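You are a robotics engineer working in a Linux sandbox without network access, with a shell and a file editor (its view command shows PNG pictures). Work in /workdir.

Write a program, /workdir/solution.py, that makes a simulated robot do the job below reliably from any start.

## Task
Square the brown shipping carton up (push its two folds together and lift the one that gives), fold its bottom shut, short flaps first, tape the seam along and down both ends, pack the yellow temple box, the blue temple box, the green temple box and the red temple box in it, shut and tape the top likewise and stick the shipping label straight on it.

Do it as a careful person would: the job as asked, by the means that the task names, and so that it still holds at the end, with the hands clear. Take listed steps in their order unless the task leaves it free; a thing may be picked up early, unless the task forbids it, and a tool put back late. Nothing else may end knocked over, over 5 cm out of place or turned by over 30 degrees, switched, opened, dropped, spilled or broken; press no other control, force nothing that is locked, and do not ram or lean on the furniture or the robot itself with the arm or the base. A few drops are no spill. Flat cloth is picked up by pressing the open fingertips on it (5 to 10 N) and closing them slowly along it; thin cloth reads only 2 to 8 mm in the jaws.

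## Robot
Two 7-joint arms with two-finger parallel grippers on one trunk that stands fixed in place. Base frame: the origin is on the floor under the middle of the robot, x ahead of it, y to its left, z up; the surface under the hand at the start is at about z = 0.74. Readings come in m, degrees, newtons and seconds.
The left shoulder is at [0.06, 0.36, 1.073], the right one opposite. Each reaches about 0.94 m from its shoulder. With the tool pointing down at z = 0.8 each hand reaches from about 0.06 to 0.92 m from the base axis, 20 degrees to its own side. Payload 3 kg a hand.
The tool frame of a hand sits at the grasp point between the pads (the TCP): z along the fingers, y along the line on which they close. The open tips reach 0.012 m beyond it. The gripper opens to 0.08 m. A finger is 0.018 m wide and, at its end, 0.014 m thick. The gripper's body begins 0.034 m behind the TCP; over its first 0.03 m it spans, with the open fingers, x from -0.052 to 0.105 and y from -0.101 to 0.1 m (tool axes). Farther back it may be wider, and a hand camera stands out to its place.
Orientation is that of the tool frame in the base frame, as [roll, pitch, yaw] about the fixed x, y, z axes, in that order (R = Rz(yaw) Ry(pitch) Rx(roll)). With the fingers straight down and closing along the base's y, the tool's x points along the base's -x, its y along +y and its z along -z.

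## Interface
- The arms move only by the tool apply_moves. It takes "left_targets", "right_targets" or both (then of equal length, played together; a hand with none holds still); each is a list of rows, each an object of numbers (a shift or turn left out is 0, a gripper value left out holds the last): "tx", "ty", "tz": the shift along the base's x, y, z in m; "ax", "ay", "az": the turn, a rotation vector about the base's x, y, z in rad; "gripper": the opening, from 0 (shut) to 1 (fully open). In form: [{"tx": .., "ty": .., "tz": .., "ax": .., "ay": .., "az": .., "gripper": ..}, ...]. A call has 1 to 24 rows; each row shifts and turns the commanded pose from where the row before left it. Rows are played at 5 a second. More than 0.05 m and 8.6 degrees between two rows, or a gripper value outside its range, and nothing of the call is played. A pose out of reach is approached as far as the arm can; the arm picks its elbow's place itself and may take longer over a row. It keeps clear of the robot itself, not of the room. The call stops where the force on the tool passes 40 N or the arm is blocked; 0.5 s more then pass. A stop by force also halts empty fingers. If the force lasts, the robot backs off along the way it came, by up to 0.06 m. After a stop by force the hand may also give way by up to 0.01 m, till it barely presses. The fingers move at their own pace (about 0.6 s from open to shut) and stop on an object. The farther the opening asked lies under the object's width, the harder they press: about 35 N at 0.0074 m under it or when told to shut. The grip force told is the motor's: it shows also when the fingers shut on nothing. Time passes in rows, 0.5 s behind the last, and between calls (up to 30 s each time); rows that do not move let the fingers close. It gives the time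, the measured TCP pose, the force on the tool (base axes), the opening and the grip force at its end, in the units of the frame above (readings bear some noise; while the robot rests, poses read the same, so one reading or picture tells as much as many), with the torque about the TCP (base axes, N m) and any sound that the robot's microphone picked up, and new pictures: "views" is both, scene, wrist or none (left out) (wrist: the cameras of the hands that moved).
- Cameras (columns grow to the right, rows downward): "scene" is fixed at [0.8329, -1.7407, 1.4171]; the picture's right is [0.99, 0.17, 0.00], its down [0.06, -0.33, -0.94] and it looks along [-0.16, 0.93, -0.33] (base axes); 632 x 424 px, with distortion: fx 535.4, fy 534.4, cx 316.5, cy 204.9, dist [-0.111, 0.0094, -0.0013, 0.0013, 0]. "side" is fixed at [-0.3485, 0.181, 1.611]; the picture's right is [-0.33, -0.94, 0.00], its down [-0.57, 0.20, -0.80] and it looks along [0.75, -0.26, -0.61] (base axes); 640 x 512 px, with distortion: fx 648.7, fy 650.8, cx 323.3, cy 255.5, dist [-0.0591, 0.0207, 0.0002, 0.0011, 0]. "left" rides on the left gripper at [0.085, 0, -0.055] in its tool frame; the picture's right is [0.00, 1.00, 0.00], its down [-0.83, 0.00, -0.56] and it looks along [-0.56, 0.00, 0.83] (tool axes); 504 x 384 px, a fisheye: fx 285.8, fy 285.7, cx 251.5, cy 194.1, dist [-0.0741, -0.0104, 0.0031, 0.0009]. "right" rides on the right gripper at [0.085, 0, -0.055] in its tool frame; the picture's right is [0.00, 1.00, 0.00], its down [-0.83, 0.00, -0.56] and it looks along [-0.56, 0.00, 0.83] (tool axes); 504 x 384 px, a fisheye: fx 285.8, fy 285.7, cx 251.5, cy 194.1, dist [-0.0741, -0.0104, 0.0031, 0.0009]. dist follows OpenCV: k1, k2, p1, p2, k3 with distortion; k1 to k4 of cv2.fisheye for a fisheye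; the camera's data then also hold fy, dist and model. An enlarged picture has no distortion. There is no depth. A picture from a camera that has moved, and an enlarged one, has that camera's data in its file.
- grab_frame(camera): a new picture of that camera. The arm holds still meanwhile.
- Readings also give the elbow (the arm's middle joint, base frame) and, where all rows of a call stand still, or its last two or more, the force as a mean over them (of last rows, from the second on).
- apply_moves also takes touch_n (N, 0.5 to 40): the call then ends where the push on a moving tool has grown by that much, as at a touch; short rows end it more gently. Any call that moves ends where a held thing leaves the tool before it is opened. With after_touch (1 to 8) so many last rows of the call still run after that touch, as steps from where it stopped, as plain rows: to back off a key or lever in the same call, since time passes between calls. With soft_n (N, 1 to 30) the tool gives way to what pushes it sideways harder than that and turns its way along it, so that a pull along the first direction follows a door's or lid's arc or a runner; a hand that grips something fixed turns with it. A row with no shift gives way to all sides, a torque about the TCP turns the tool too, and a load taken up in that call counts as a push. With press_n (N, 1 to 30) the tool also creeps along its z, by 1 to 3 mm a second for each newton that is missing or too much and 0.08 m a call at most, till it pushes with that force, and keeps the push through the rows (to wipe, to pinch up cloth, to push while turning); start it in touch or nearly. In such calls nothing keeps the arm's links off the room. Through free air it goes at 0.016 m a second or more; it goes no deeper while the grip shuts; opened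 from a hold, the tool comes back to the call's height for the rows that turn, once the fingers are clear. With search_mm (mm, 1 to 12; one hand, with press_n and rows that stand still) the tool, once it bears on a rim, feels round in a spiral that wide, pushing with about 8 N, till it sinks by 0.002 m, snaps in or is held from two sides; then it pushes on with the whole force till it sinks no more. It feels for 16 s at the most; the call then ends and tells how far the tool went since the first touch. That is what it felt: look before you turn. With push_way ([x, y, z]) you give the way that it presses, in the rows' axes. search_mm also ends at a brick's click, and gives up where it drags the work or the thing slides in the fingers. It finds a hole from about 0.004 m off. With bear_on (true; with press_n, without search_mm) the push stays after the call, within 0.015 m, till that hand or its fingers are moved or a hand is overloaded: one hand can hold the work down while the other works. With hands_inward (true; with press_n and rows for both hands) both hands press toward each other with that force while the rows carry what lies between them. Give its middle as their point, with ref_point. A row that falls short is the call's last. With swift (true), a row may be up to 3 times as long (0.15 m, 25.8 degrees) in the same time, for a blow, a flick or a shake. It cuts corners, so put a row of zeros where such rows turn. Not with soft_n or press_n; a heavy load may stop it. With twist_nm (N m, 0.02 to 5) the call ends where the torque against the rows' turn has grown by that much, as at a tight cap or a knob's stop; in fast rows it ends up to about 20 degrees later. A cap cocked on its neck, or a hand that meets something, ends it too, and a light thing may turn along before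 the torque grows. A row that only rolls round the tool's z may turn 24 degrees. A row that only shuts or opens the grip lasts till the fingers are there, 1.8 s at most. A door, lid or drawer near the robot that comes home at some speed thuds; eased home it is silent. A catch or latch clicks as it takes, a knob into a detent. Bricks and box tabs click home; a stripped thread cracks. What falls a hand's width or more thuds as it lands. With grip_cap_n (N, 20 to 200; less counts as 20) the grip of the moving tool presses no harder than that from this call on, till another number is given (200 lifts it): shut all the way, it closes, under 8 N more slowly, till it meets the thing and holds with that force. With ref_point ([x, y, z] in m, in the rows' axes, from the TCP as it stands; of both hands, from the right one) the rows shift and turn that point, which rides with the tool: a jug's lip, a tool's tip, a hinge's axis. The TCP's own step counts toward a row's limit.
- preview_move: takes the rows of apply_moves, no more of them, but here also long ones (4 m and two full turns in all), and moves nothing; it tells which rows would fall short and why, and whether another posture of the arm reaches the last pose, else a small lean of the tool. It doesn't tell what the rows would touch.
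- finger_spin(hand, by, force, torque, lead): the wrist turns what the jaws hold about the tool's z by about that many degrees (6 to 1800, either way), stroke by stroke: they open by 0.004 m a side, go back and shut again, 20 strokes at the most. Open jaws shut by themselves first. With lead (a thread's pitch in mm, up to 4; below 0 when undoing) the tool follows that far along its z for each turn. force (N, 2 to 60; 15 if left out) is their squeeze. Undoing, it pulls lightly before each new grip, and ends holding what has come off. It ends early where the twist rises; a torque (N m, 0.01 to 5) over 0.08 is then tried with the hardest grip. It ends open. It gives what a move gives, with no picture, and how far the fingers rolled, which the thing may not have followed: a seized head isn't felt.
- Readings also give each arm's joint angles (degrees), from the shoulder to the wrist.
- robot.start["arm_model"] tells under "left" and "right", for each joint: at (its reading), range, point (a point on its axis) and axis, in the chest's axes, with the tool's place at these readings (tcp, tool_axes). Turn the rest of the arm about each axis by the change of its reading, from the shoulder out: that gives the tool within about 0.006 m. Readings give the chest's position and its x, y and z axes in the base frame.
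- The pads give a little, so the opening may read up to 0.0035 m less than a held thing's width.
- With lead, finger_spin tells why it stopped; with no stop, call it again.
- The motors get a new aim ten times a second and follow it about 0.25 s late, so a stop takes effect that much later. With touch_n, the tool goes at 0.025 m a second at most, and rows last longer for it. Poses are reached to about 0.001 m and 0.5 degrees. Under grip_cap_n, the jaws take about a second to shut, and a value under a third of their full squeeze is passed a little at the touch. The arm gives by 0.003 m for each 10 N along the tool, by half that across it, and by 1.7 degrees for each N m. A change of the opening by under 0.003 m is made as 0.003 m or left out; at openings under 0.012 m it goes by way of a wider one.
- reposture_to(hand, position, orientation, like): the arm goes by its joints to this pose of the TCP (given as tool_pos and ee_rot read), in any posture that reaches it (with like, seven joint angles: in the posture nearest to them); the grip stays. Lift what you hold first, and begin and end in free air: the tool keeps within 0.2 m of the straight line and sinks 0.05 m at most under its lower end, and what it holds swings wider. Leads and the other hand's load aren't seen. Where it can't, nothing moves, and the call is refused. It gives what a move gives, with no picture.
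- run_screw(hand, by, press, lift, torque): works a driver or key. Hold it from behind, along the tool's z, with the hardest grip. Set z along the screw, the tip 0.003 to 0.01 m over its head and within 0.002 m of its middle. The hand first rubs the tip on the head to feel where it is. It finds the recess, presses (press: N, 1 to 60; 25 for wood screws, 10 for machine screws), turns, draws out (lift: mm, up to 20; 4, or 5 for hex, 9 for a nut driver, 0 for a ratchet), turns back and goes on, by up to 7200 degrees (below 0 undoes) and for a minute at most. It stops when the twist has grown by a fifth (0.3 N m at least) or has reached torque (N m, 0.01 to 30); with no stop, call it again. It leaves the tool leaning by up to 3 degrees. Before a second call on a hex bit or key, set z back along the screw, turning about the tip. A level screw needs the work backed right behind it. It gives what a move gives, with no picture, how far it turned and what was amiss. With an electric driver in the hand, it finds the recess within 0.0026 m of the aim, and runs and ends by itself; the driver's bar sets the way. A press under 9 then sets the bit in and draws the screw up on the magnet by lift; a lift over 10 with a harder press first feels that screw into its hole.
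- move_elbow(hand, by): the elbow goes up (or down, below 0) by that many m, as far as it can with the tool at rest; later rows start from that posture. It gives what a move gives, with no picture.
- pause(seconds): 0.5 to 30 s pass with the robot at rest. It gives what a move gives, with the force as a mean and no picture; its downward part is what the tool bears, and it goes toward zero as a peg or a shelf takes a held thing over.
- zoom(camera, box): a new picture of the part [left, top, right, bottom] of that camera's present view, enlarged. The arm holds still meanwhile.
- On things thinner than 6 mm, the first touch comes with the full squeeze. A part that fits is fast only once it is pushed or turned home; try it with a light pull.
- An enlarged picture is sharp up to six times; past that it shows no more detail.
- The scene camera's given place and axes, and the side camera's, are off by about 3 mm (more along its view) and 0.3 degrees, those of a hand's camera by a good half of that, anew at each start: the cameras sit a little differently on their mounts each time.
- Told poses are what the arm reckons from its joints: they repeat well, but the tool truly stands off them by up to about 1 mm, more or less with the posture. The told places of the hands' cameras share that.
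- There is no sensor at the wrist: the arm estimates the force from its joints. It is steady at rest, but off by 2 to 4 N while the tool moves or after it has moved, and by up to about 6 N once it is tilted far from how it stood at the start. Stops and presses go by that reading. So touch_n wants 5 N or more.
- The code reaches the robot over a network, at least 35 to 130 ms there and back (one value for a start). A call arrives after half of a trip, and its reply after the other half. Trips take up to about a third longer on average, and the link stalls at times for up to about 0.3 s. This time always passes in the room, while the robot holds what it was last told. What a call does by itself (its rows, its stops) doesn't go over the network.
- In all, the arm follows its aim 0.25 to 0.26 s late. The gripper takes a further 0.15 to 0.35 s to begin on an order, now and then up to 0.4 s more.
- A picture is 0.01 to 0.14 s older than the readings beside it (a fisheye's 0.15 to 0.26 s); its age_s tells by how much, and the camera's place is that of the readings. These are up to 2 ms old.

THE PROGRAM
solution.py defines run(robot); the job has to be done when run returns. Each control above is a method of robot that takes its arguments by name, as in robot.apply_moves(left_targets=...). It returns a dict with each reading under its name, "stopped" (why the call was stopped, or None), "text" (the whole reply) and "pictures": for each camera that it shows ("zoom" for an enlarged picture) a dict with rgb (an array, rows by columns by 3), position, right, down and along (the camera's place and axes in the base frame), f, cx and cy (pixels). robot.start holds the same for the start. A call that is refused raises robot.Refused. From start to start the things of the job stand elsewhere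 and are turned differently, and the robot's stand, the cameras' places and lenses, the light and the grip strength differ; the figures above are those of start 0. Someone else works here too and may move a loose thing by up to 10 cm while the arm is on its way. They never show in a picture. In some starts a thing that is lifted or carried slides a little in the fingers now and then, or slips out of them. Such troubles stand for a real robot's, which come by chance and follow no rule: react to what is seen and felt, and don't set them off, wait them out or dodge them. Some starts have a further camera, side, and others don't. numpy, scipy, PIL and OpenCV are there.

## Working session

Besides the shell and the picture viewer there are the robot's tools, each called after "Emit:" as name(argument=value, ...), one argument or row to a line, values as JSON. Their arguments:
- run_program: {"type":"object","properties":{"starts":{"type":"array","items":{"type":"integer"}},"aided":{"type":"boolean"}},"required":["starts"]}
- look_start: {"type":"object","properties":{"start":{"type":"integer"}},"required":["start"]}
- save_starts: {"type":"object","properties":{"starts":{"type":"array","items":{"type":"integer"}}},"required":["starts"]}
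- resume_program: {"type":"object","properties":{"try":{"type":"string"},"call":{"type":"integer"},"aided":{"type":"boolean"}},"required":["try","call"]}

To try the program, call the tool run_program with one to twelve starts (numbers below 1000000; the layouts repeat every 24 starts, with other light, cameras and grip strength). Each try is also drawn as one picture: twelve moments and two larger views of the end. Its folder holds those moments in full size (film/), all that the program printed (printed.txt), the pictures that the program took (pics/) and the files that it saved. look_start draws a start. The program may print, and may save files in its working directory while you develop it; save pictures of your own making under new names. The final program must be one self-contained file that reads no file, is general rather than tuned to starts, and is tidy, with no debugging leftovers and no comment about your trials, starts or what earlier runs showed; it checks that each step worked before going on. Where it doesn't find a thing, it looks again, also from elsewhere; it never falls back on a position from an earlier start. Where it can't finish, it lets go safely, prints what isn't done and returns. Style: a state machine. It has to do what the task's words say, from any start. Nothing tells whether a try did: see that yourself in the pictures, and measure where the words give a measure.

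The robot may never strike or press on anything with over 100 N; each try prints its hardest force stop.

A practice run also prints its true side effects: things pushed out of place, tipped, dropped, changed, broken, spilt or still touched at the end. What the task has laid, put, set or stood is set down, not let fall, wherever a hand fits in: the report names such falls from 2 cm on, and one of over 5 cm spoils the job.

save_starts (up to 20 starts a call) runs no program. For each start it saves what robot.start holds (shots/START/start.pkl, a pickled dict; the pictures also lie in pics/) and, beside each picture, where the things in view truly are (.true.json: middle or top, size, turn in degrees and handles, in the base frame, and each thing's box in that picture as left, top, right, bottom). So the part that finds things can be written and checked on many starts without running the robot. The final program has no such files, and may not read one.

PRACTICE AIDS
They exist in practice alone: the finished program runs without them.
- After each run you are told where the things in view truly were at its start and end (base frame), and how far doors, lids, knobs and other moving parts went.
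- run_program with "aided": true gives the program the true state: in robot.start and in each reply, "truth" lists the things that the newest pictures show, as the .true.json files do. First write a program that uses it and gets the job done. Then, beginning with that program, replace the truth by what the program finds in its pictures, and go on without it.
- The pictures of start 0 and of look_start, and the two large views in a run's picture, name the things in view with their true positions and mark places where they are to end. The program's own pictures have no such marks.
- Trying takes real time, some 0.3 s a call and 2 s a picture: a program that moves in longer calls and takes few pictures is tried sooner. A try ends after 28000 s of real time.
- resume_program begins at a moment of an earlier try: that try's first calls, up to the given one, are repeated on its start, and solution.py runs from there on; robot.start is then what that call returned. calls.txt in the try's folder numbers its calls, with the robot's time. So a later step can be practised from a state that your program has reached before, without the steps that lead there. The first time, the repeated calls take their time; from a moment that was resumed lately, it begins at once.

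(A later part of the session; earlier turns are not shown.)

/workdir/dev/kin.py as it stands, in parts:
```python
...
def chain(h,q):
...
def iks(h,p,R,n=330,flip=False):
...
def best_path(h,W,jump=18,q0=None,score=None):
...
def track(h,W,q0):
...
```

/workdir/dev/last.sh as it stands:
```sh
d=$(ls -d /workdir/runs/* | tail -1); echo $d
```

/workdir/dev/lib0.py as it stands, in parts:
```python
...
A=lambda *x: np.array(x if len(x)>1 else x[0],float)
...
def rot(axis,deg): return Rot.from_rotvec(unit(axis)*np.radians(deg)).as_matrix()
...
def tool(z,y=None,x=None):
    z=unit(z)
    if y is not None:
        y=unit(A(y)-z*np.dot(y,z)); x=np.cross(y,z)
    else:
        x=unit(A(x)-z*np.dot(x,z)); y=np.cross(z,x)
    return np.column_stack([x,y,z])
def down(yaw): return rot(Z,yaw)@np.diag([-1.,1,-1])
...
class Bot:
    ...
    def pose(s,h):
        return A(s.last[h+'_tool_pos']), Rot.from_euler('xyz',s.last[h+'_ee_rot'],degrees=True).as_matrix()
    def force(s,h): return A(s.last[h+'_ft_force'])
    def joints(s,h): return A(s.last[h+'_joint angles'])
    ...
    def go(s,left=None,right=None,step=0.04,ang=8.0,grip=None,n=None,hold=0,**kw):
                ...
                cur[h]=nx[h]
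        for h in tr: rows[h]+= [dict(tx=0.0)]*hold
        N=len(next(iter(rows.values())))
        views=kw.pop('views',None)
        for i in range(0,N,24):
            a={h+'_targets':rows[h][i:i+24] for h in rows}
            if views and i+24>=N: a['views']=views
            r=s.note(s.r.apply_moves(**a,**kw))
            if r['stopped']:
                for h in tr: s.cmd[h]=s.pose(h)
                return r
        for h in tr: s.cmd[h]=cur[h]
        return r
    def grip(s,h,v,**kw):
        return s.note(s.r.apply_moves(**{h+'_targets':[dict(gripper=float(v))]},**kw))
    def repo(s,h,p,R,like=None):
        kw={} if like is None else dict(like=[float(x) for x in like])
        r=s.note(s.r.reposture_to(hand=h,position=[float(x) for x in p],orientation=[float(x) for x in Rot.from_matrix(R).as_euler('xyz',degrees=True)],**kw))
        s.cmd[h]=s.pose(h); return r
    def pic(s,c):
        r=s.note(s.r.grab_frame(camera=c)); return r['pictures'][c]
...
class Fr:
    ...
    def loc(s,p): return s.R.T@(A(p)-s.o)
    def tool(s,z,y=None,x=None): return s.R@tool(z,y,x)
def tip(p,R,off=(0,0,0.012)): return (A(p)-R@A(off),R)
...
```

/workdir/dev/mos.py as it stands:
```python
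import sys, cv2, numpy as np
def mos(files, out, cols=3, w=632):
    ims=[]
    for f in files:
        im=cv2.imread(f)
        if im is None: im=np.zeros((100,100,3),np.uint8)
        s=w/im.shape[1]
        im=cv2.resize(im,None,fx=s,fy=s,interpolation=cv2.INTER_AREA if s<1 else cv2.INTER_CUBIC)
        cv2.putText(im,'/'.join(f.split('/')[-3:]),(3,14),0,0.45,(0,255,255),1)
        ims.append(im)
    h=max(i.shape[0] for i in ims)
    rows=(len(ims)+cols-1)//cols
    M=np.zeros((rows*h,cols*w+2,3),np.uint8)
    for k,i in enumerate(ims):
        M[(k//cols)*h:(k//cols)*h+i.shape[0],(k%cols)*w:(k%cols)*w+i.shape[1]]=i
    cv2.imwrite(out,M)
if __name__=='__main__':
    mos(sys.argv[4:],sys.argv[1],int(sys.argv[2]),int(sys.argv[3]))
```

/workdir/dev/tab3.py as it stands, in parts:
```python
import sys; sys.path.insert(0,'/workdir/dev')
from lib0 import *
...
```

```bash
cd /workdir
cat >> dev/lib0.py <<'E'
def rep(b,F,tag='',hands=('left','right')):
    T={t['name'].replace('brown shipping ',''):t for t in b.last.get('truth',[])}
    f=lambda x,k=1000: '['+' '.join(f'{a*k:.0f}' for a in x)+']'
    o=f'{tag} t={b.last["t"]} '
    if 'carton' in T: o+=f"C{f(F.loc(T['carton']['centre']))} y{T['carton']['yaw']-F.yaw:.0f} t{T['carton']['tilt']} "
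    for n in sorted(T):
        if 'now' in T[n] and abs(T[n]['now'])>1.5 and 'back wall' not in n:
            w=n.split()[1:]; o+={'back':'K'}.get(w[0],w[0][0].upper())+w[1][0]+f"{T[n]['now']:.0f} "
    for h in hands:
        e=np.linalg.norm(b.pose(h)[0]-b.cmd[h][0])
        o+=f"|{h[0]}{f(F.loc(b.pose(h)[0]))} F{f(F.R.T@b.force(h),1)} w{b.last[h+'_width']*1000:.0f}"+(f' ERR{e*1000:.0f}' if e>0.004 else '')
    if b.last.get('stopped'): o+=' STOP '+str(b.last['stopped'])[:75]
    print(o,flush=True)
E
cat > solution.py <<'E'
import sys; sys.path.insert(0,'/workdir/dev')
from kin import *
def run(robot):
    b=Bot(robot)
    F=Fr((0.645,-0.168,0.74),-45)
    RL=F.R@rot([0,1,0],-20)@down(0); RR=F.R@rot([1,0,0],25)@down(90)
    v=-0.01
    off=(0.009,0,0.012)
    b.go(left=(F(-0.14,v,0.12),RL,0),right=(F(0.32,v-0.03,0.12),RR,0))
    b.go(left=tip(F(-0.143,v,0.001),RL,off),right=tip(F(0.315,v,0.002),RR,off),step=0.025)
    b.go(left=tip(F(-0.139,v,0.001),RL,off))
    b.go(right=tip(F(0.295,v,0.002),RR,off),step=0.002,touch_n=5); rep(b,F)
    u0=F.loc(b.pose('right')[0])[0]
    def arc(a,du=0,dz=0):
        t=np.radians(a); return F(u0-0.17*(1-np.cos(t))-0.001+du,v,0.002+0.17*(np.sin(t)-0.035)+dz)
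    b.go(right=[tip(arc(a),RR,off) for a in (5,10,20,30,45)],step=0.01,views='scene'); rep(b,F,45)
    b.go(right=[tip(arc(a),RR,off) for a in (55,65,70)],step=0.01,views='scene'); rep(b,F,70)
    b.go(right=[tip(arc(a),RR,off) for a in (75,)],step=0.01,views='scene'); rep(b,F,75)
    b.go(right=[tip(arc(a,0.002),RR,off) for a in (60,45,35,25)]+[tip(arc(25,0.02,0.05),RR,off)],step=0.02,views='scene'); rep(b,F,'back')
    al=b.truth['carton left wall']['now']; du=F.loc(b.truth['carton']['centre'])[0]
    z=0.006+0.17*np.sin(np.radians(al)); u=du+0.115
    def RP(p): return F.R@rot((1,0,0),-p)@tool((0,1,0),x=(-1,0,0))
    b.go(left=(F(-0.2,0,0.25),RL),right=(F(0.25,-0.15,0.22),RR))
    b.repo('right',F(u,-0.2,z+0.05),RP(30),like=[-50,25,35,134,95,36,-60]); print(b.joints('right'))
    b.go(right=[(F(u,-0.17,z+0.02),RP(30),0.7),(F(u,-0.122,z),RP(30))],step=0.02,views='scene'); rep(b,F,'at')
    b.go(right=(F(u,-0.122,z+0.01),RP(30),0),hold=5,views='scene'); rep(b,F,'grip')
    for t in(15,30,45,60,75,90):
        s=np.radians(t); pv=0.138-0.186*t/90
        b.go(right=(F(u,pv-0.26*np.cos(s)+z*np.sin(s),0.26*np.sin(s)+z*np.cos(s)+0.015),RP(max(30,t))),views='scene'); rep(b,F,t,['right'])
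    b.go(right=(b.cmd['right'][0]-Z*0.016,None),step=0.005,views='scene'); rep(b,F,'down')
    b.grip('right',0.5,views='scene'); rep(b,F,'open')
    b.go(right=(b.cmd['right'][0]+Z*0.06,None),views='both'); rep(b,F,'up'); print(b.joints('right'))
    for t in b.last['truth']:
        if 'carton' in t['name']: print(t['name'][15:],{k:(F.loc(x).round(3).tolist() if k in('centre','pivot','top') else x) for k,x in t.items() if k in('centre','pivot','now','top')})
E
```

```text
(no output)
```

Emit:
run_program(
  starts=[3],
  aided=true,
)

```text
start 3: the program ran to its end; ended at 38 s after 21 calls; force stops 3, the hardest at 47 N; side effects: none; picture: runs/017_start3/film.png
truly, at the start (base frame, m): brown shipping carton middle [0.645, -0.168, 0.742], turned -45.0 degrees; yellow temple box middle [0.457, -0.094, 0.757], turned 47.0 degrees; brown shipping carton inside top [0.613, -0.2, 0.828], turned -45.0 degrees; blue temple box middle [0.401, -0.038, 0.757], turned 43.0 degrees; green temple box middle [0.564, 0.012, 0.757], turned 46.0 degrees; red temple box middle [0.507, 0.068, 0.757], turned 43.0 degrees; shipping label middle [0.634, 0.139, 0.815], turned -45.0 degrees; label feeder middle [0.653, 0.158, 0.777], turned -45.0 degrees; brown shipping carton left bottom flap middle [0.556, -0.207, 0.749], turned to 0.0 degrees (shut 90.0, open 0.0); brown shipping carton front bottom flap middle [0.578, -0.235, 0.742], turned to 0.0 degrees (shut 90.0, open 0.0); brown shipping carton left wall middle [0.62, -0.144, 0.749], turned to 2.0 degrees (shut 90.0, open 0.0); brown shipping carton back bottom flap middle [0.699, -0.355, 0.752], turned to 0.0 degrees (shut 90.0, open 0.0); brown shipping carton left top flap middle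 [0.684, -0.08, 0.749], turned to 0.0 degrees (shut 90.0, open 0.0); brown shipping carton front top flap middle [0.711, -0.102, 0.742], turned to 0.0 degrees (shut 90.0, open 0.0); brown shipping carton right bottom flap middle [0.726, -0.377, 0.745], turned to -0.0 degrees (shut 90.0, open 0.0); brown shipping carton back wall middle [0.765, -0.289, 0.752], turned to 178.0 degrees (shut 90.0, open 0.0)
truly, at the end (base frame, m): brown shipping carton middle [0.628, -0.134, 0.742], turned -44.0 degrees; yellow temple box middle [0.457, -0.094, 0.757], turned 47.0 degrees; brown shipping carton inside top [0.597, -0.166, 0.829], turned -44.0 degrees; blue temple box middle [0.401, -0.038, 0.757], turned 43.0 degrees; green temple box middle [0.564, 0.012, 0.757], turned 46.0 degrees; red temple box middle [0.507, 0.068, 0.757], turned 43.0 degrees; shipping label middle [0.634, 0.139, 0.815], turned -45.0 degrees; brown shipping carton left wall middle [0.603, -0.11, 0.749], turned to 2.0 degrees (shut 90.0, open 0.0); brown shipping carton left bottom flap middle [0.54, -0.174, 0.749], turned to 0.1 degrees (shut 90.0, open 0.0); brown shipping carton left top flap middle [0.665, -0.045, 0.749], turned to 0.0 degrees (shut 90.0, open 0.0); brown shipping carton back bottom flap middle [0.684, -0.32, 0.751], turned to 0.5 degrees (shut 90.0, open 0.0); brown shipping carton back wall middle [0.749, -0.253, 0.752], turned to 178.0 degrees (shut 90.0, open 0.0); brown shipping carton front bottom flap middle [0.562, -0.202, 0.742], turned to 0.2 degrees (shut 90.0, open 0.0); brown shipping carton front top flap middle [0.693, -0.067, 0.742], turned to 0.3 degrees (shut 90.0, open 0.0); label feeder middle [0.653, 0.158, 0.777], turned -45.0 degrees; brown shipping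 carton right bottom flap middle [0.712, -0.342, 0.745], turned to -0.2 degrees (shut 90.0, open 0.0)
truly, parts that move: brown shipping carton left bottom flap turns from 90 (shut) to 0 (open) degrees: 0 at the start, 0 to 0.1 on the way, 0.1 at the end; brown shipping carton front bottom flap turns from 90 (shut) to 0 (open) degrees: 0 at the start, 0 to 0.2 on the way, 0.2 at the end; brown shipping carton left wall turns from 90 (shut) to 0 (open) degrees: 2 at the start, 2 to 2 on the way, 2 at the end; brown shipping carton back bottom flap turns from 90 (shut) to 0 (open) degrees: 0 at the start, 0 to 0.5 on the way, 0.5 at the end; brown shipping carton left top flap turns from 90 (shut) to 0 (open) degrees: 0 at the start, 0 to 0 on the way, 0 at the end; brown shipping carton front top flap turns from 90 (shut) to 0 (open) degrees: 0 at the start, 0 to 0.3 on the way, 0.3 at the end; brown shipping carton right bottom flap turns from 90 (shut) to 0 (open) degrees: -0 at the start, -0.2 to -0 on the way, -0.2 at the end; brown shipping carton back wall turns from 90 (shut) to 0 (open) degrees: 178 at the start, 178 to 178 on the way, 178 at the end
 -10 20] F[-18 -0 12] w0 ERR6|r[260 -12 139] F[26 -3 7] w0 ERR17
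70 t=13.2 C[-33 -2 2] y-1 t0 Lw2 Rw2 |l[-141 -10 22] F[-1 -0 -1] w0 ERR9|r[244 -14 165] F[-1 -0 -0] w0 STOP stopped in row 5 (right hand): the force on the tool passed its limit at 47
75 t=15.4 C[-33 -2 2] y-1 t0 Lw2 Rw2 |l[-141 -10 22] F[-1 -0 -0] w0 ERR10|r[170 -8 174] F[1 -1 1] w0
back t=18.6 C[-33 -2 2] y-1 t0 Lw2 Rw2 |l[-141 -10 22] F[-1 -0 0] w0 ERR10|r[300 -8 132] F[-0 0 -1] w0
[-45.7  30.1  32.5 137.3 108.1  39.2 -78.1]
at t=25.0 C[-33 -2 2] y-1 t0 Lw2 Rw2 |l[-207 -0 256] F[-1 -1 -1] w0 ERR10|r[83 -177 38] F[1 -1 -2] w53 STOP stopped in row 5 (right hand): the force on the tool passed its limit at 43
grip t=26.2 C[-36 12 2] y1 t0 Lw2 Rw2 |l[-207 -0 256] F[-0 -0 -2] w0 ERR9|r[82 -131 26] F[1 0 -1] w10 STOP stopped in row 4 (right hand): the force on the tool passed its limit at 41
15 t=27.4 C[-36 12 2] y1 t0 Lw2 Rw2 |r[82 -139 94] F[1 1 -2] w10
30 t=28.4 C[-36 12 2] y1 t0 Lw2 Rw2 |r[83 -142 156] F[2 -0 1] w10
45 t=29.4 C[-36 12 2] y1 t0 Lw2 Rw2 |r[83 -130 207] F[-0 0 -1] w10
60 t=30.4 C[-36 12 2] y1 t0 Lw2 Rw2 |r[83 -104 246] F[2 0 -1] w10
75 t=31.5 C[-36 12 2] y1 t0 Lw2 Rw2 |r[83 -72 270] F[-0 0 0] w10
90 t=33.3 C[-36 12 2] y1 t0 Lw2 Rw2 |r[83 -35 276] F[1 -1 3] w10
down t=34.7 C[-36 12 2] y1 t0 Lw2 Rw2 |l[-207 -0 256] F[0 -0 -1] w0 ERR9|r[83 -36 260] F[1 0 1] w10
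open t=36.6 C[-36 12 2] y1 t0 Lw2 Rw2 |l[-207 -0 256] F[0 -0 -1] w0 ERR9|r[82 -35 260] F[1 -1 0] w40
up t=37.6 C[-36 12 2] y1 t0 Lw2 |l[-207 -0 256] F[-0 -0 -1] w0 ERR9|r[83 -35 319] F[1 0 -0] w40
[-17.6  16.3  30.4 101.5  -8.3  64.3  60.2]
carton {'centre': [-0.036, 0.012, 0.002]}
carton inside {'top': [-0.035, -0.033, 0.089]}
carton left wall {'centre': [-0.071, 0.011, 0.009], 'pivot': [0.014, 0.013, 0.01], 'now': 2.0}
carton left bottom flap {'centre': [-0.07, -0.078, 0.009], 'pivot': [-0.071, -0.035, 0.009], 'now': 0.1}
carton left top flap {'centre': [-0.073, 0.101, 0.009], 'pivot': [-0.072, 0.058, 0.009], 'now': 0.0}
carton back bottom flap {'centre': [0.135, -0.08, 0.011], 'pivot': [0.134, -0.037, 0.012], 'now': 0.5}
carton back wall {'centre': [0.134, 0.013, 0.012], 'pivot': [0.254, 0.015, 0.01], 'now': 178.0}
carton front bottom flap {'centre': [-0.035, -0.083, 0.002], 'pivot': [-0.035, -0.04, 0.002], 'now': 0.2}
carton front top flap {'centre': [-0.037, 0.105, 0.002], 'pivot': [-0.037, 0.062, 0.002], 'now': 0.3}
carton right bottom flap {'centre': [0.17, -0.076, 0.005], 'pivot': [0.17, -0.033, 0.005], 'now': -0.2}
```

```bash
cd /workdir; d=$(sh dev/last.sh); cat $d/printed.txt | head -12; python3 dev/mos.py dev/m.png 4 400 $(ls $d/pics/*scene.png | tail -12)
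```

```text
 t=8.3 C[-6 -1 2] y0 t0 Lw2 Rw2 |l[-135 -10 17] F[-3 0 1] w0|r[297 -8 17] F[5 -1 0] w0
45 t=11.7 C[-25 -2 37] y-1 t17 Lw2 Rw2 |l[-139 -10 20] F[-18 -0 12] w0 ERR6|r[260 -12 139] F[26 -3 7] w0 ERR17
70 t=13.2 C[-33 -2 2] y-1 t0 Lw2 Rw2 |l[-141 -10 22] F[-1 -0 -1] w0 ERR9|r[244 -14 165] F[-1 -0 -0] w0 STOP stopped in row 5 (right hand): the force on the tool passed its limit at 47
75 t=15.4 C[-33 -2 2] y-1 t0 Lw2 Rw2 |l[-141 -10 22] F[-1 -0 -0] w0 ERR10|r[170 -8 174] F[1 -1 1] w0
back t=18.6 C[-33 -2 2] y-1 t0 Lw2 Rw2 |l[-141 -10 22] F[-1 -0 0] w0 ERR10|r[300 -8 132] F[-0 0 -1] w0
[-45.7  30.1  32.5 137.3 108.1  39.2 -78.1]
at t=25.0 C[-33 -2 2] y-1 t0 Lw2 Rw2 |l[-207 -0 256] F[-1 -1 -1] w0 ERR10|r[83 -177 38] F[1 -1 -2] w53 STOP stopped in row 5 (right hand): the force on the tool passed its limit at 43
grip t=26.2 C[-36 12 2] y1 t0 Lw2 Rw2 |l[-207 -0 256] F[-0 -0 -2] w0 ERR9|r[82 -131 26] F[1 0 -1] w10 STOP stopped in row 4 (right hand): the force on the tool passed its limit at 41
15 t=27.4 C[-36 12 2] y1 t0 Lw2 Rw2 |r[82 -139 94] F[1 1 -2] w10
30 t=28.4 C[-36 12 2] y1 t0 Lw2 Rw2 |r[83 -142 156] F[2 -0 1] w10
45 t=29.4 C[-36 12 2] y1 t0 Lw2 Rw2 |r[83 -130 207] F[-0 0 -1] w10
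60 t=30.4 C[-36 12 2] y1 t0 Lw2 Rw2 |r[83 -104 246] F[2 0 -1] w10
```

View /workdir/dev/m.png

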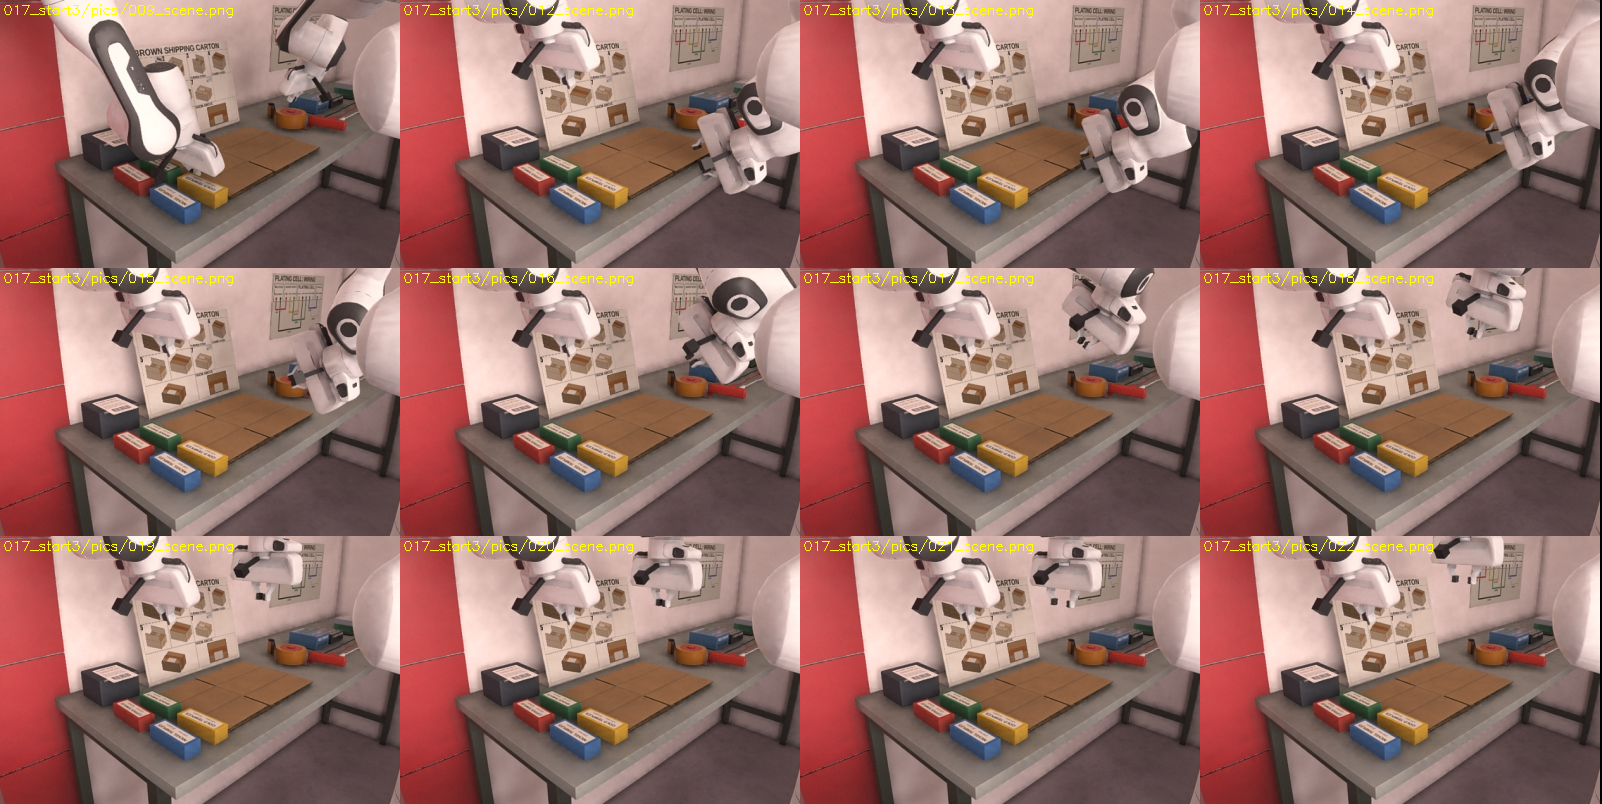

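```bash
cd /workdir
python3 - <<'E'
s=open('solution.py').read()
s=s.replace("RL=F.R@rot([0,1,0],-20)@down(0)","RL=F.R@down(0)")
s=s.replace("left=tip(F(-0.143,v,0.001),RL,off)","left=tip(F(-0.146,v,0.000),RL,off)").replace("b.go(left=tip(F(-0.139,v,0.001),RL,off))","b.go(left=tip(F(-0.141,v,0.000),RL,off))")
s=s.replace("t=np.radians(a); return F(u0-0.17*(1-np.cos(t))-0.001+du,","t=np.radians(a); return F(u0-0.17*(1-np.cos(t))-0.001+du+max(0,0.043-0.054/np.tan(t)),")
s=s.replace("    b.go(right=[tip(arc(a),RR,off) for a in (55,65,70)]","    if b.truth['carton left wall']['now']<30: return\n    b.go(right=[tip(arc(a),RR,off) for a in (52,58,65,70)]")
s=s.replace("b.go(right=[tip(arc(a,0.002),RR,off) for a in (60,45,35,25)]+[tip(arc(25,0.02,0.05),RR,off)]","b.go(right=[tip(arc(a,0.03-max(0,0.043-0.054/np.tan(np.radians(a)))),RR,off) for a in (60,45,35,25)]+[tip(arc(25,0.04,0.05),RR,off)]")
s=s.replace("b.go(left=(F(-0.2,0,0.25),RL),right=(F(0.25,-0.15,0.22),RR))","b.go(left=[(F(-0.14,v,0.1),RL),(F(-0.2,0,0.25),RL)],right=[(F(0.3,-0.05,0.2),RR),(F(0.25,-0.15,0.22),RR)])")
open('solution.py','w').write(s)
E
```

```text
(no output)
```

Emit:
run_program(
  starts=[3],
  aided=true,
)

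```text
start 3: the program ran to its end; ended at 39 s after 21 calls; force stops 0; side effects: none; picture: runs/018_start3/film.png
truly, at the start (base frame, m): brown shipping carton middle [0.645, -0.168, 0.742], turned -45.0 degrees; yellow temple box middle [0.457, -0.094, 0.757], turned 47.0 degrees; brown shipping carton inside top [0.613, -0.2, 0.828], turned -45.0 degrees; blue temple box middle [0.401, -0.038, 0.757], turned 43.0 degrees; green temple box middle [0.564, 0.012, 0.757], turned 46.0 degrees; red temple box middle [0.507, 0.068, 0.757], turned 43.0 degrees; shipping label middle [0.634, 0.139, 0.815], turned -45.0 degrees; label feeder middle [0.653, 0.158, 0.777], turned -45.0 degrees; brown shipping carton left bottom flap middle [0.556, -0.207, 0.749], turned to 0.0 degrees (shut 90.0, open 0.0); brown shipping carton front bottom flap middle [0.578, -0.235, 0.742], turned to 0.0 degrees (shut 90.0, open 0.0); brown shipping carton left wall middle [0.62, -0.144, 0.749], turned to 2.0 degrees (shut 90.0, open 0.0); brown shipping carton back bottom flap middle [0.699, -0.355, 0.752], turned to 0.0 degrees (shut 90.0, open 0.0); brown shipping carton left top flap middle [0.684, -0.08, 0.749], turned to 0.0 degrees (shut 90.0, open 0.0); brown shipping carton front top flap middle [0.711, -0.102, 0.742], turned to 0.0 degrees (shut 90.0, open 0.0); brown shipping carton right bottom flap middle [0.726, -0.377, 0.745], turned to -0.0 degrees (shut 90.0, open 0.0); brown shipping carton back wall middle [0.765, -0.289, 0.752], turned to 178.0 degrees (shut 90.0, open 0.0)
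truly, at the end (base frame, m): brown shipping carton middle [0.601, -0.22, 0.876], turned -45.0 degrees; yellow temple box middle [0.457, -0.094, 0.757], turned 47.0 degrees; brown shipping carton inside top [0.662, -0.159, 0.921], turned -45.0 degrees; blue temple box middle [0.401, -0.038, 0.757], turned 43.0 degrees; green temple box middle [0.564, 0.012, 0.757], turned 46.0 degrees; red temple box middle [0.507, 0.068, 0.757], turned 43.0 degrees; shipping label middle [0.634, 0.139, 0.815], turned -45.0 degrees; brown shipping carton back bottom flap middle [0.76, -0.284, 0.97], turned to 0.2 degrees (shut 90.0, open 0.0); brown shipping carton right bottom flap middle [0.764, -0.339, 0.966], turned to -0.2 degrees (shut 90.0, open 0.0); brown shipping carton front bottom flap middle [0.601, -0.22, 0.97], turned to 0.0 degrees (shut 90.0, open 0.0); brown shipping carton left bottom flap middle [0.597, -0.165, 0.966], turned to 0.0 degrees (shut 90.0, open 0.0); brown shipping carton back wall middle [0.76, -0.283, 0.876], turned to 157.9 degrees (shut 90.0, open 0.0); brown shipping carton left wall middle [0.597, -0.165, 0.876], turned to 22.1 degrees (shut 90.0, open 0.0); brown shipping carton right wall middle [0.764, -0.339, 0.876], turned to 22.1 degrees (shut 90.0, open 0.0); brown shipping carton left top flap middle [0.597, -0.164, 0.787], turned to -1.2 degrees (shut 90.0, open 0.0); brown shipping carton back top flap middle [0.76, -0.283, 0.783], turned to -0.4 degrees (shut 90.0, open 0.0)
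truly, parts that move: brown shipping carton left bottom flap turns from 90 (shut) to 0 (open) degrees: 0 at the start, 0 to 0 on the way, 0 at the end; brown shipping carton front bottom flap turns from 90 (shut) to 0 (open) degrees: 0 at the start, 0 to 0 on the way, 0 at the end; brown shipping carton left wall turns from 90 (shut) to 0 (open) degrees: 2 at the start, 2 to 69.9 on the way, 22.1 at the end; brown shipping carton back bottom flap turns from 90 (shut) to 0 (open) degrees: 0 at the start, -11.8 to 0.3 on the way, 0.2 at the end; brown shipping carton left top flap turns from 90 (shut) to 0 (open) degrees: 0 at the start, -1.2 to 0 on the way, -1.2 at the end; brown shipping carton front top flap turns from 90 (shut) to 0 (open) degrees: 0 at the start, 0 to 0 on the way, 0 at the end; brown shipping carton right bottom flap turns from 90 (shut) to 0 (open) degrees: -0 at the start, -0.2 to -0 on the way, -0.2 at the end; brown shipping carton back wall turns from 90 (shut) to 0 (open) degrees: 178 at the start, 110.2 to 178 on the way, 157.9 at the end
0] w0 STOP stopped in row 10 (right hand): the force on the tool changed by as much as
45 t=11.8 C[-5 -1 2] y0 t0 Lw45 Rw45 |l[-135 -10 12] F[-7 0 -1] w0|r[250 -7 132] F[4 -2 2] w0
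70 t=13.9 C[8 -1 5] y0 t1 Lw64 Rw64 |l[-135 -10 18] F[-16 -1 11] w0 ERR7|r[214 -9 172] F[13 0 0] w0 ERR5
75 t=14.9 C[15 -1 4] y0 t1 Lw70 Rw70 |l[-134 -9 20] F[-17 -1 14] w0 ERR8|r[204 -9 177] F[10 0 0] w0 ERR5
back t=18.1 C[-2 1 2] y0 t0 Lw14 Rw14 |l[-133 -10 12] F[0 0 -2] w0|r[321 -6 132] F[-1 -3 0] w0
[-40.9  24.4  27.  135.9 103.6  41.9 -69. ]
at t=26.2 C[-2 1 2] y0 t0 Lw14 Rw14 |l[-201 0 250] F[-0 -1 -1] w0|r[113 -123 46] F[0 -1 -2] w56
grip t=28.0 C[-6 1 16] y0 t7 Kb-12 Lw2 Rw2 |l[-201 0 250] F[-0 -1 -2] w0|r[113 -123 57] F[1 1 -2] w6
15 t=29.7 C[-6 -23 54] y0 t24 Kb-5 Lw4 Rw4 |r[113 -132 128] F[1 0 -2] w3
30 t=30.7 C[5 -43 63] y0 t28 Kb-2 Lw22 Rw22 |r[112 -126 185] F[0 -0 -1] w3
45 t=31.7 C[5 -57 93] y0 t43 Kb-2 Lw21 Rw21 |r[113 -106 232] F[0 -2 -1] w3
60 t=32.7 C[6 -66 116] y0 t59 Kb-2 Lw22 Rw22 |r[113 -75 263] F[-0 -1 1] w3
75 t=33.7 C[8 -73 132] y0 t73 Lw24 Rw24 |r[113 -40 278] F[1 -2 -3] w3
90 t=34.7 C[8 -71 142] y0 t88 Lw24 Rw24 |r[113 -1 275] F[1 -1 -0] w3
down t=36.1 C[6 -68 137] y0 t90 Lw22 Rw22 |l[-201 -0 251] F[0 1 -3] w0|r[113 -0 266] F[1 -1 15] w3 ERR8
open t=38.3 C[6 -68 136] y0 t90 Lw22 Rw22 |l[-201 0 250] F[0 1 -3] w0|r[113 -0 266] F[1 -1 2] w40 ERR8
up t=39.3 C[6 -68 136] y0 t90 Lw22 Rw22 |l[-201 0 250] F[0 1 -3] w0|r[112 -1 318] F[1 -1 1] w40
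[-4.4 23.5 16.6 89.3 -6.5 68.3 58.5]
carton {'centre': [0.006, -0.068, 0.136]}
carton inside {'top': [0.006, 0.018, 0.181]}
carton back bottom flap {'centre': [0.163, -0.001, 0.23], 'pivot': [0.163, 0.0, 0.187], 'now': 0.2}
carton right bottom flap {'centre': [0.205, -0.037, 0.226], 'pivot': [0.204, -0.036, 0.183], 'now': -0.2}
carton front bottom flap {'centre': [0.006, -0.068, 0.23], 'pivot': [0.006, -0.068, 0.187], 'now': 0.0}
carton left bottom flap {'centre': [-0.036, -0.032, 0.226], 'pivot': [-0.036, -0.032, 0.183], 'now': 0.0}
carton back wall {'centre': [0.163, 0.0, 0.136], 'pivot': [0.283, -0.003, 0.136], 'now': 157.9}
carton left wall {'centre': [-0.036, -0.032, 0.136], 'pivot': [0.043, -0.002, 0.136], 'now': 22.1}
carton right wall {'centre': [0.205, -0.037, 0.136], 'pivot': [0.126, -0.066, 0.136], 'now': 22.1}
carton left top flap {'centre': [-0.037, -0.031, 0.047], 'pivot': [-0.036, -0.032, 0.09], 'now': -1.2}
carton back top flap {'centre': [0.163, 0.0, 0.043], 'pivot': [0.163, 0.0, 0.086], 'now': -0.4}
```

```bash
cd /workdir; d=$(sh dev/last.sh); cat $d/printed.txt | head -5; python3 dev/mos.py dev/m.png 4 400 $(ls $d/pics/*scene.png | tail -15 | sed -n '2p;4,7p;9p;11p;15p')
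```

```text
 t=8.4 C[-4 -0 2] y0 t0 Lw2 Rw2 |l[-133 -10 12] F[-0 1 -2] w0|r[299 -8 17] F[1 -0 0] w0 STOP stopped in row 10 (right hand): the force on the tool changed by as much as
45 t=11.8 C[-5 -1 2] y0 t0 Lw45 Rw45 |l[-135 -10 12] F[-7 0 -1] w0|r[250 -7 132] F[4 -2 2] w0
70 t=13.9 C[8 -1 5] y0 t1 Lw64 Rw64 |l[-135 -10 18] F[-16 -1 11] w0 ERR7|r[214 -9 172] F[13 0 0] w0 ERR5
75 t=14.9 C[15 -1 4] y0 t1 Lw70 Rw70 |l[-134 -9 20] F[-17 -1 14] w0 ERR8|r[204 -9 177] F[10 0 0] w0 ERR5
back t=18.1 C[-2 1 2] y0 t0 Lw14 Rw14 |l[-133 -10 12] F[0 0 -2] w0|r[321 -6 132] F[-1 -3 0] w0
```

View /workdir/dev/m.png

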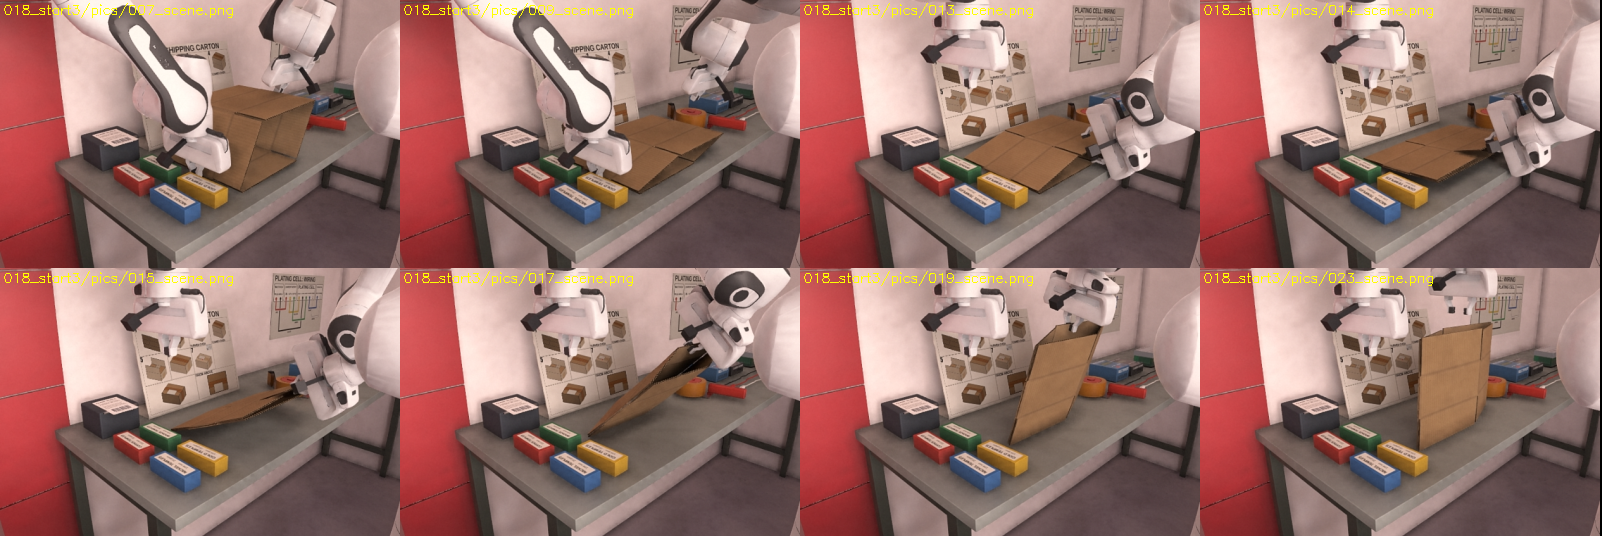

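```bash
cd /workdir
cat > solution.py <<'E'
import sys; sys.path.insert(0,'/workdir/dev')
from kin import *
def run(robot):
    b=Bot(robot)
    F=Fr((0.645,-0.168,0.74),-45)
    C=A(0.0845,-0.0345)
    def P(a,z,g=None,h=1):
        d=A(np.cos(np.radians(a)),np.sin(np.radians(a))); c=C+h*(A(0.12,0)-0.025*d)
        return (F(c[0],c[1],z),F.R@down(a),g)
    def both(As,z,g=None,**k): return b.go(left=[P(a,z,g,-1) for a in As],right=[P(a,z,g,1) for a in As],views='scene',**k)
    b.go(right=(F(0.2,-0.03,0.34),None))
    both([22],0.33,0.35); rep(b,F); print(b.joints('left'),b.joints('right'))
    both([22],0.256,step=0.02); rep(b,F)
    both([22],0.256,0); rep(b,F,'grip')
    both([22],0.266); rep(b,F,'lift')
    for As in([35,50],[65,80,90],[105,120],[130,138],[141],[125,110,100,90]):
        both(As,0.266,ang=6); rep(b,F,As[-1])
    print(b.joints('left'),b.joints('right'))
    both([90],0.2555); rep(b,F,'down')
    both([90],0.2555,0.4); rep(b,F,'open')
    both([90],0.33); rep(b,F,'up')
E
```

```text
(no output)
```

Emit:
resume_program(
  try="018_start3",
  call=21,
  aided=true,
)

```text
start 3: the program ran to its end; ended at 62 s after 14 calls; force stops 0; side effects: none; picture: runs/019_start3/film.png
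truly, at the start (base frame, m): brown shipping carton middle [0.645, -0.168, 0.742], turned -45.0 degrees; yellow temple box middle [0.457, -0.094, 0.757], turned 47.0 degrees; brown shipping carton inside top [0.613, -0.2, 0.828], turned -45.0 degrees; blue temple box middle [0.401, -0.038, 0.757], turned 43.0 degrees; green temple box middle [0.564, 0.012, 0.757], turned 46.0 degrees; red temple box middle [0.507, 0.068, 0.757], turned 43.0 degrees; shipping label middle [0.634, 0.139, 0.815], turned -45.0 degrees; label feeder middle [0.653, 0.158, 0.777], turned -45.0 degrees; brown shipping carton left bottom flap middle [0.556, -0.207, 0.749], turned to 0.0 degrees (shut 90.0, open 0.0); brown shipping carton front bottom flap middle [0.578, -0.235, 0.742], turned to 0.0 degrees (shut 90.0, open 0.0); brown shipping carton left wall middle [0.62, -0.144, 0.749], turned to 2.0 degrees (shut 90.0, open 0.0); brown shipping carton back bottom flap middle [0.699, -0.355, 0.752], turned to 0.0 degrees (shut 90.0, open 0.0); brown shipping carton left top flap middle [0.684, -0.08, 0.749], turned to 0.0 degrees (shut 90.0, open 0.0); brown shipping carton front top flap middle [0.711, -0.102, 0.742], turned to 0.0 degrees (shut 90.0, open 0.0); brown shipping carton right bottom flap middle [0.726, -0.377, 0.745], turned to -0.0 degrees (shut 90.0, open 0.0); brown shipping carton back wall middle [0.765, -0.289, 0.752], turned to 178.0 degrees (shut 90.0, open 0.0)
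truly, at the end (base frame, m): brown shipping carton middle [0.619, -0.306, 0.876], turned -48.0 degrees; yellow temple box middle [0.457, -0.094, 0.757], turned 47.0 degrees; brown shipping carton inside top [0.684, -0.248, 0.921], turned -48.0 degrees; blue temple box middle [0.401, -0.038, 0.757], turned 43.0 degrees; green temple box middle [0.564, 0.012, 0.757], turned 46.0 degrees; red temple box middle [0.507, 0.068, 0.757], turned 43.0 degrees; shipping label middle [0.634, 0.139, 0.815], turned -45.0 degrees; brown shipping carton left bottom flap middle [0.598, -0.153, 0.966], turned to -1.5 degrees (shut 90.0, open 0.0); brown shipping carton right bottom flap middle [0.762, -0.336, 0.966], turned to -1.2 degrees (shut 90.0, open 0.0); brown shipping carton front bottom flap middle [0.619, -0.306, 0.97], turned to 0.0 degrees (shut 90.0, open 0.0); brown shipping carton back bottom flap middle [0.742, -0.183, 0.97], turned to 0.2 degrees (shut 90.0, open 0.0); brown shipping carton left wall middle [0.599, -0.154, 0.876], turned to 93.4 degrees (shut 90.0, open 0.0); brown shipping carton right wall middle [0.762, -0.335, 0.876], turned to 93.4 degrees (shut 90.0, open 0.0); brown shipping carton back wall middle [0.742, -0.183, 0.876], turned to 86.6 degrees (shut 90.0, open 0.0); brown shipping carton left top flap middle [0.599, -0.153, 0.787], turned to -1.2 degrees (shut 90.0, open 0.0); brown shipping carton right top flap middle [0.761, -0.335, 0.787], turned to 0.7 degrees (shut 90.0, open 0.0)
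truly, parts that move: brown shipping carton left bottom flap turns from 90 (shut) to 0 (open) degrees: 0 at the start, -6.2 to 0.1 on the way, -1.5 at the end; brown shipping carton front bottom flap turns from 90 (shut) to 0 (open) degrees: 0 at the start, 0 to 0 on the way, 0 at the end; brown shipping carton left wall turns from 90 (shut) to 0 (open) degrees: 2 at the start, 2 to 135 on the way, 93.4 at the end; brown shipping carton back bottom flap turns from 90 (shut) to 0 (open) degrees: 0 at the start, -11.8 to 0.3 on the way, 0.2 at the end; brown shipping carton left top flap turns from 90 (shut) to 0 (open) degrees: 0 at the start, -1.2 to 0 on the way, -1.2 at the end; brown shipping carton front top flap turns from 90 (shut) to 0 (open) degrees: 0 at the start, 0 to 0 on the way, 0 at the end; brown shipping carton right bottom flap turns from 90 (shut) to 0 (open) degrees: -0 at the start, -7.2 to -0 on the way, -1.2 at the end; brown shipping carton back wall turns from 90 (shut) to 0 (open) degrees: 178 at the start, 45 to 178 on the way, 86.6 at the end
 t=42.7 C[6 -68 136] y0 t90 Lw22 Rw22 |l[-25 -24 325] F[0 -0 -3] w28 ERR14|r[182 -44 330] F[1 -1 -0] w28
[ 36.5  46.4  14.   50.8 -10.1  84.   23. ] [-10.6  25.4  16.8  84.7  -7.8  71.2  30.1]
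 t=44.1 C[6 -68 136] y0 t90 Lw22 Rw22 |l[-25 -23 251] F[-1 -1 -2] w28 ERR14|r[182 -43 256] F[1 -0 2] w28
grip t=45.3 C[4 -65 137] y-1 t90 Lw22 Rw22 |l[-25 -23 251] F[-1 -1 -2] w3 ERR14|r[182 -43 256] F[1 -1 1] w3
lift t=46.1 C[4 -66 147] y0 t90 Lw22 Rw22 |l[-25 -24 261] F[0 -0 -3] w3 ERR13|r[182 -43 265] F[-0 -1 1] w3
50 t=48.0 C[27 -96 147] y-2 t90 Lw51 Rw51 |l[-31 -14 261] F[2 -2 -2] w3 ERR13|r[189 -53 266] F[-2 -0 0] w3
90 t=50.2 C[78 -116 147] y-3 t90 Lb-3 Lw92 Rb-2 Rw92 |l[-46 -8 261] F[6 -1 -4] w3 ERR11|r[204 -58 265] F[-4 1 0] w4
120 t=52.1 C[117 -105 147] y-4 t90 Lb-5 Lw124 Rb-5 Rw124 |l[-58 -12 262] F[9 -2 -2] w4 ERR11|r[214 -54 265] F[-9 2 0] w4
138 t=53.6 C[130 -95 146] y-3 t89 Lb-6 Lw135 Rb-7 Rw135 |l[-62 -20 263] F[16 -4 -2] w5 ERR9|r[217 -47 265] F[-15 2 0] w6 ERR7
141 t=54.4 C[130 -93 146] y-3 t89 Lb-6 Lw135 Rb-7 Rw135 |l[-63 -20 263] F[14 -4 -2] w6 ERR9|r[217 -46 265] F[-13 4 1] w7 ERR8
90 t=57.0 C[79 -115 146] y-3 t90 Lb-3 Lw93 Rb-2 Rw93 |l[-46 -8 262] F[4 -0 -2] w4 ERR12|r[203 -59 265] F[-6 0 1] w4
[ 70.8  47.6 -44.5  70.1  32.7  74.2  71.9] [-20.2  30.1  25.6  89.1 -13.9  64.  -36.9]
down t=57.8 C[78 -115 136] y-3 t90 Lb-2 Lw93 Rb-2 Rw93 |l[-46 -7 251] F[5 0 0] w4 ERR12|r[203 -59 255] F[-6 1 1] w4
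open t=60.4 C[79 -116 136] y-3 t90 Lw93 Rw93 |l[-45 -7 252] F[1 -0 -0] w32 ERR11|r[202 -60 255] F[-0 -0 1] w32
up t=61.6 C[79 -116 136] y-3 t90 Lw93 Rw93 |l[-48 -8 325] F[-0 -2 -1] w32 ERR13|r[204 -59 330] F[1 -2 1] w32
```

```bash
cd /workdir
python3 - <<'E'
s=open('dev/lib0.py').read()
s=s.replace("""            if r['stopped']:
                for h in tr: s.cmd[h]=s.pose(h)
                return r
""","""            extra=[l for l in r['text'].split('\\n') if any(w in l for w in('short','reach','clear','could not'))]
            if extra: print('   TEXT',[l[:250] for l in extra])
            if r['stopped']:
                for h in tr: s.cmd[h]=s.pose(h)
                return r
""")
open('dev/lib0.py','w').write(s)
E
cat > solution.py <<'E'
import sys; sys.path.insert(0,'/workdir/dev')
from kin import *
def run(robot):
    b=Bot(robot)
    F=Fr((0.645,-0.168,0.74),-45); K=Fr(F(0.0795,-0.029,0),-48)
    b.go(left=(K(-0.2,0,0.36),K.R@down(0)))
    R=K.R@down(90); v=0.029
    def at(be,r=0.0845):
        t=np.radians(be)
        if be<=90: return tip(K(0.1215-r*np.sin(t)+0.008,v,0.183+r*np.cos(t)+0.002*np.sin(t)),R)
        r=0.063
        return tip(K(0.1215-r*np.sin(t)-0.0135,v,0.185+r*np.cos(t)),R)
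    b.go(right=[tip(K(0.13,v,0.30),R)+(0,),tip(K(0.1295,v,0.275),R)],views='scene'); rep(b,K,'above',['right'])
    b.go(right=at(0),step=0.004,views='scene'); rep(b,K,0,['right'])
    for Bs in([8,16,24],[35,45],[55,65],[78,90],[100,110],[120,130],[138]):
        b.go(right=[at(x) for x in Bs],step=0.008,hold=2,views='scene'); rep(b,K,Bs[-1],['right'])
    b.pic('side')
    b.go(right=[at(x) for x in(120,100,90)]+[tip(K(0.045,v,0.23),R),tip(K(0.045,v,0.33),R)],step=0.02,views='both'); rep(b,K,'up',['right'])
E
```

```text
(no output)
```

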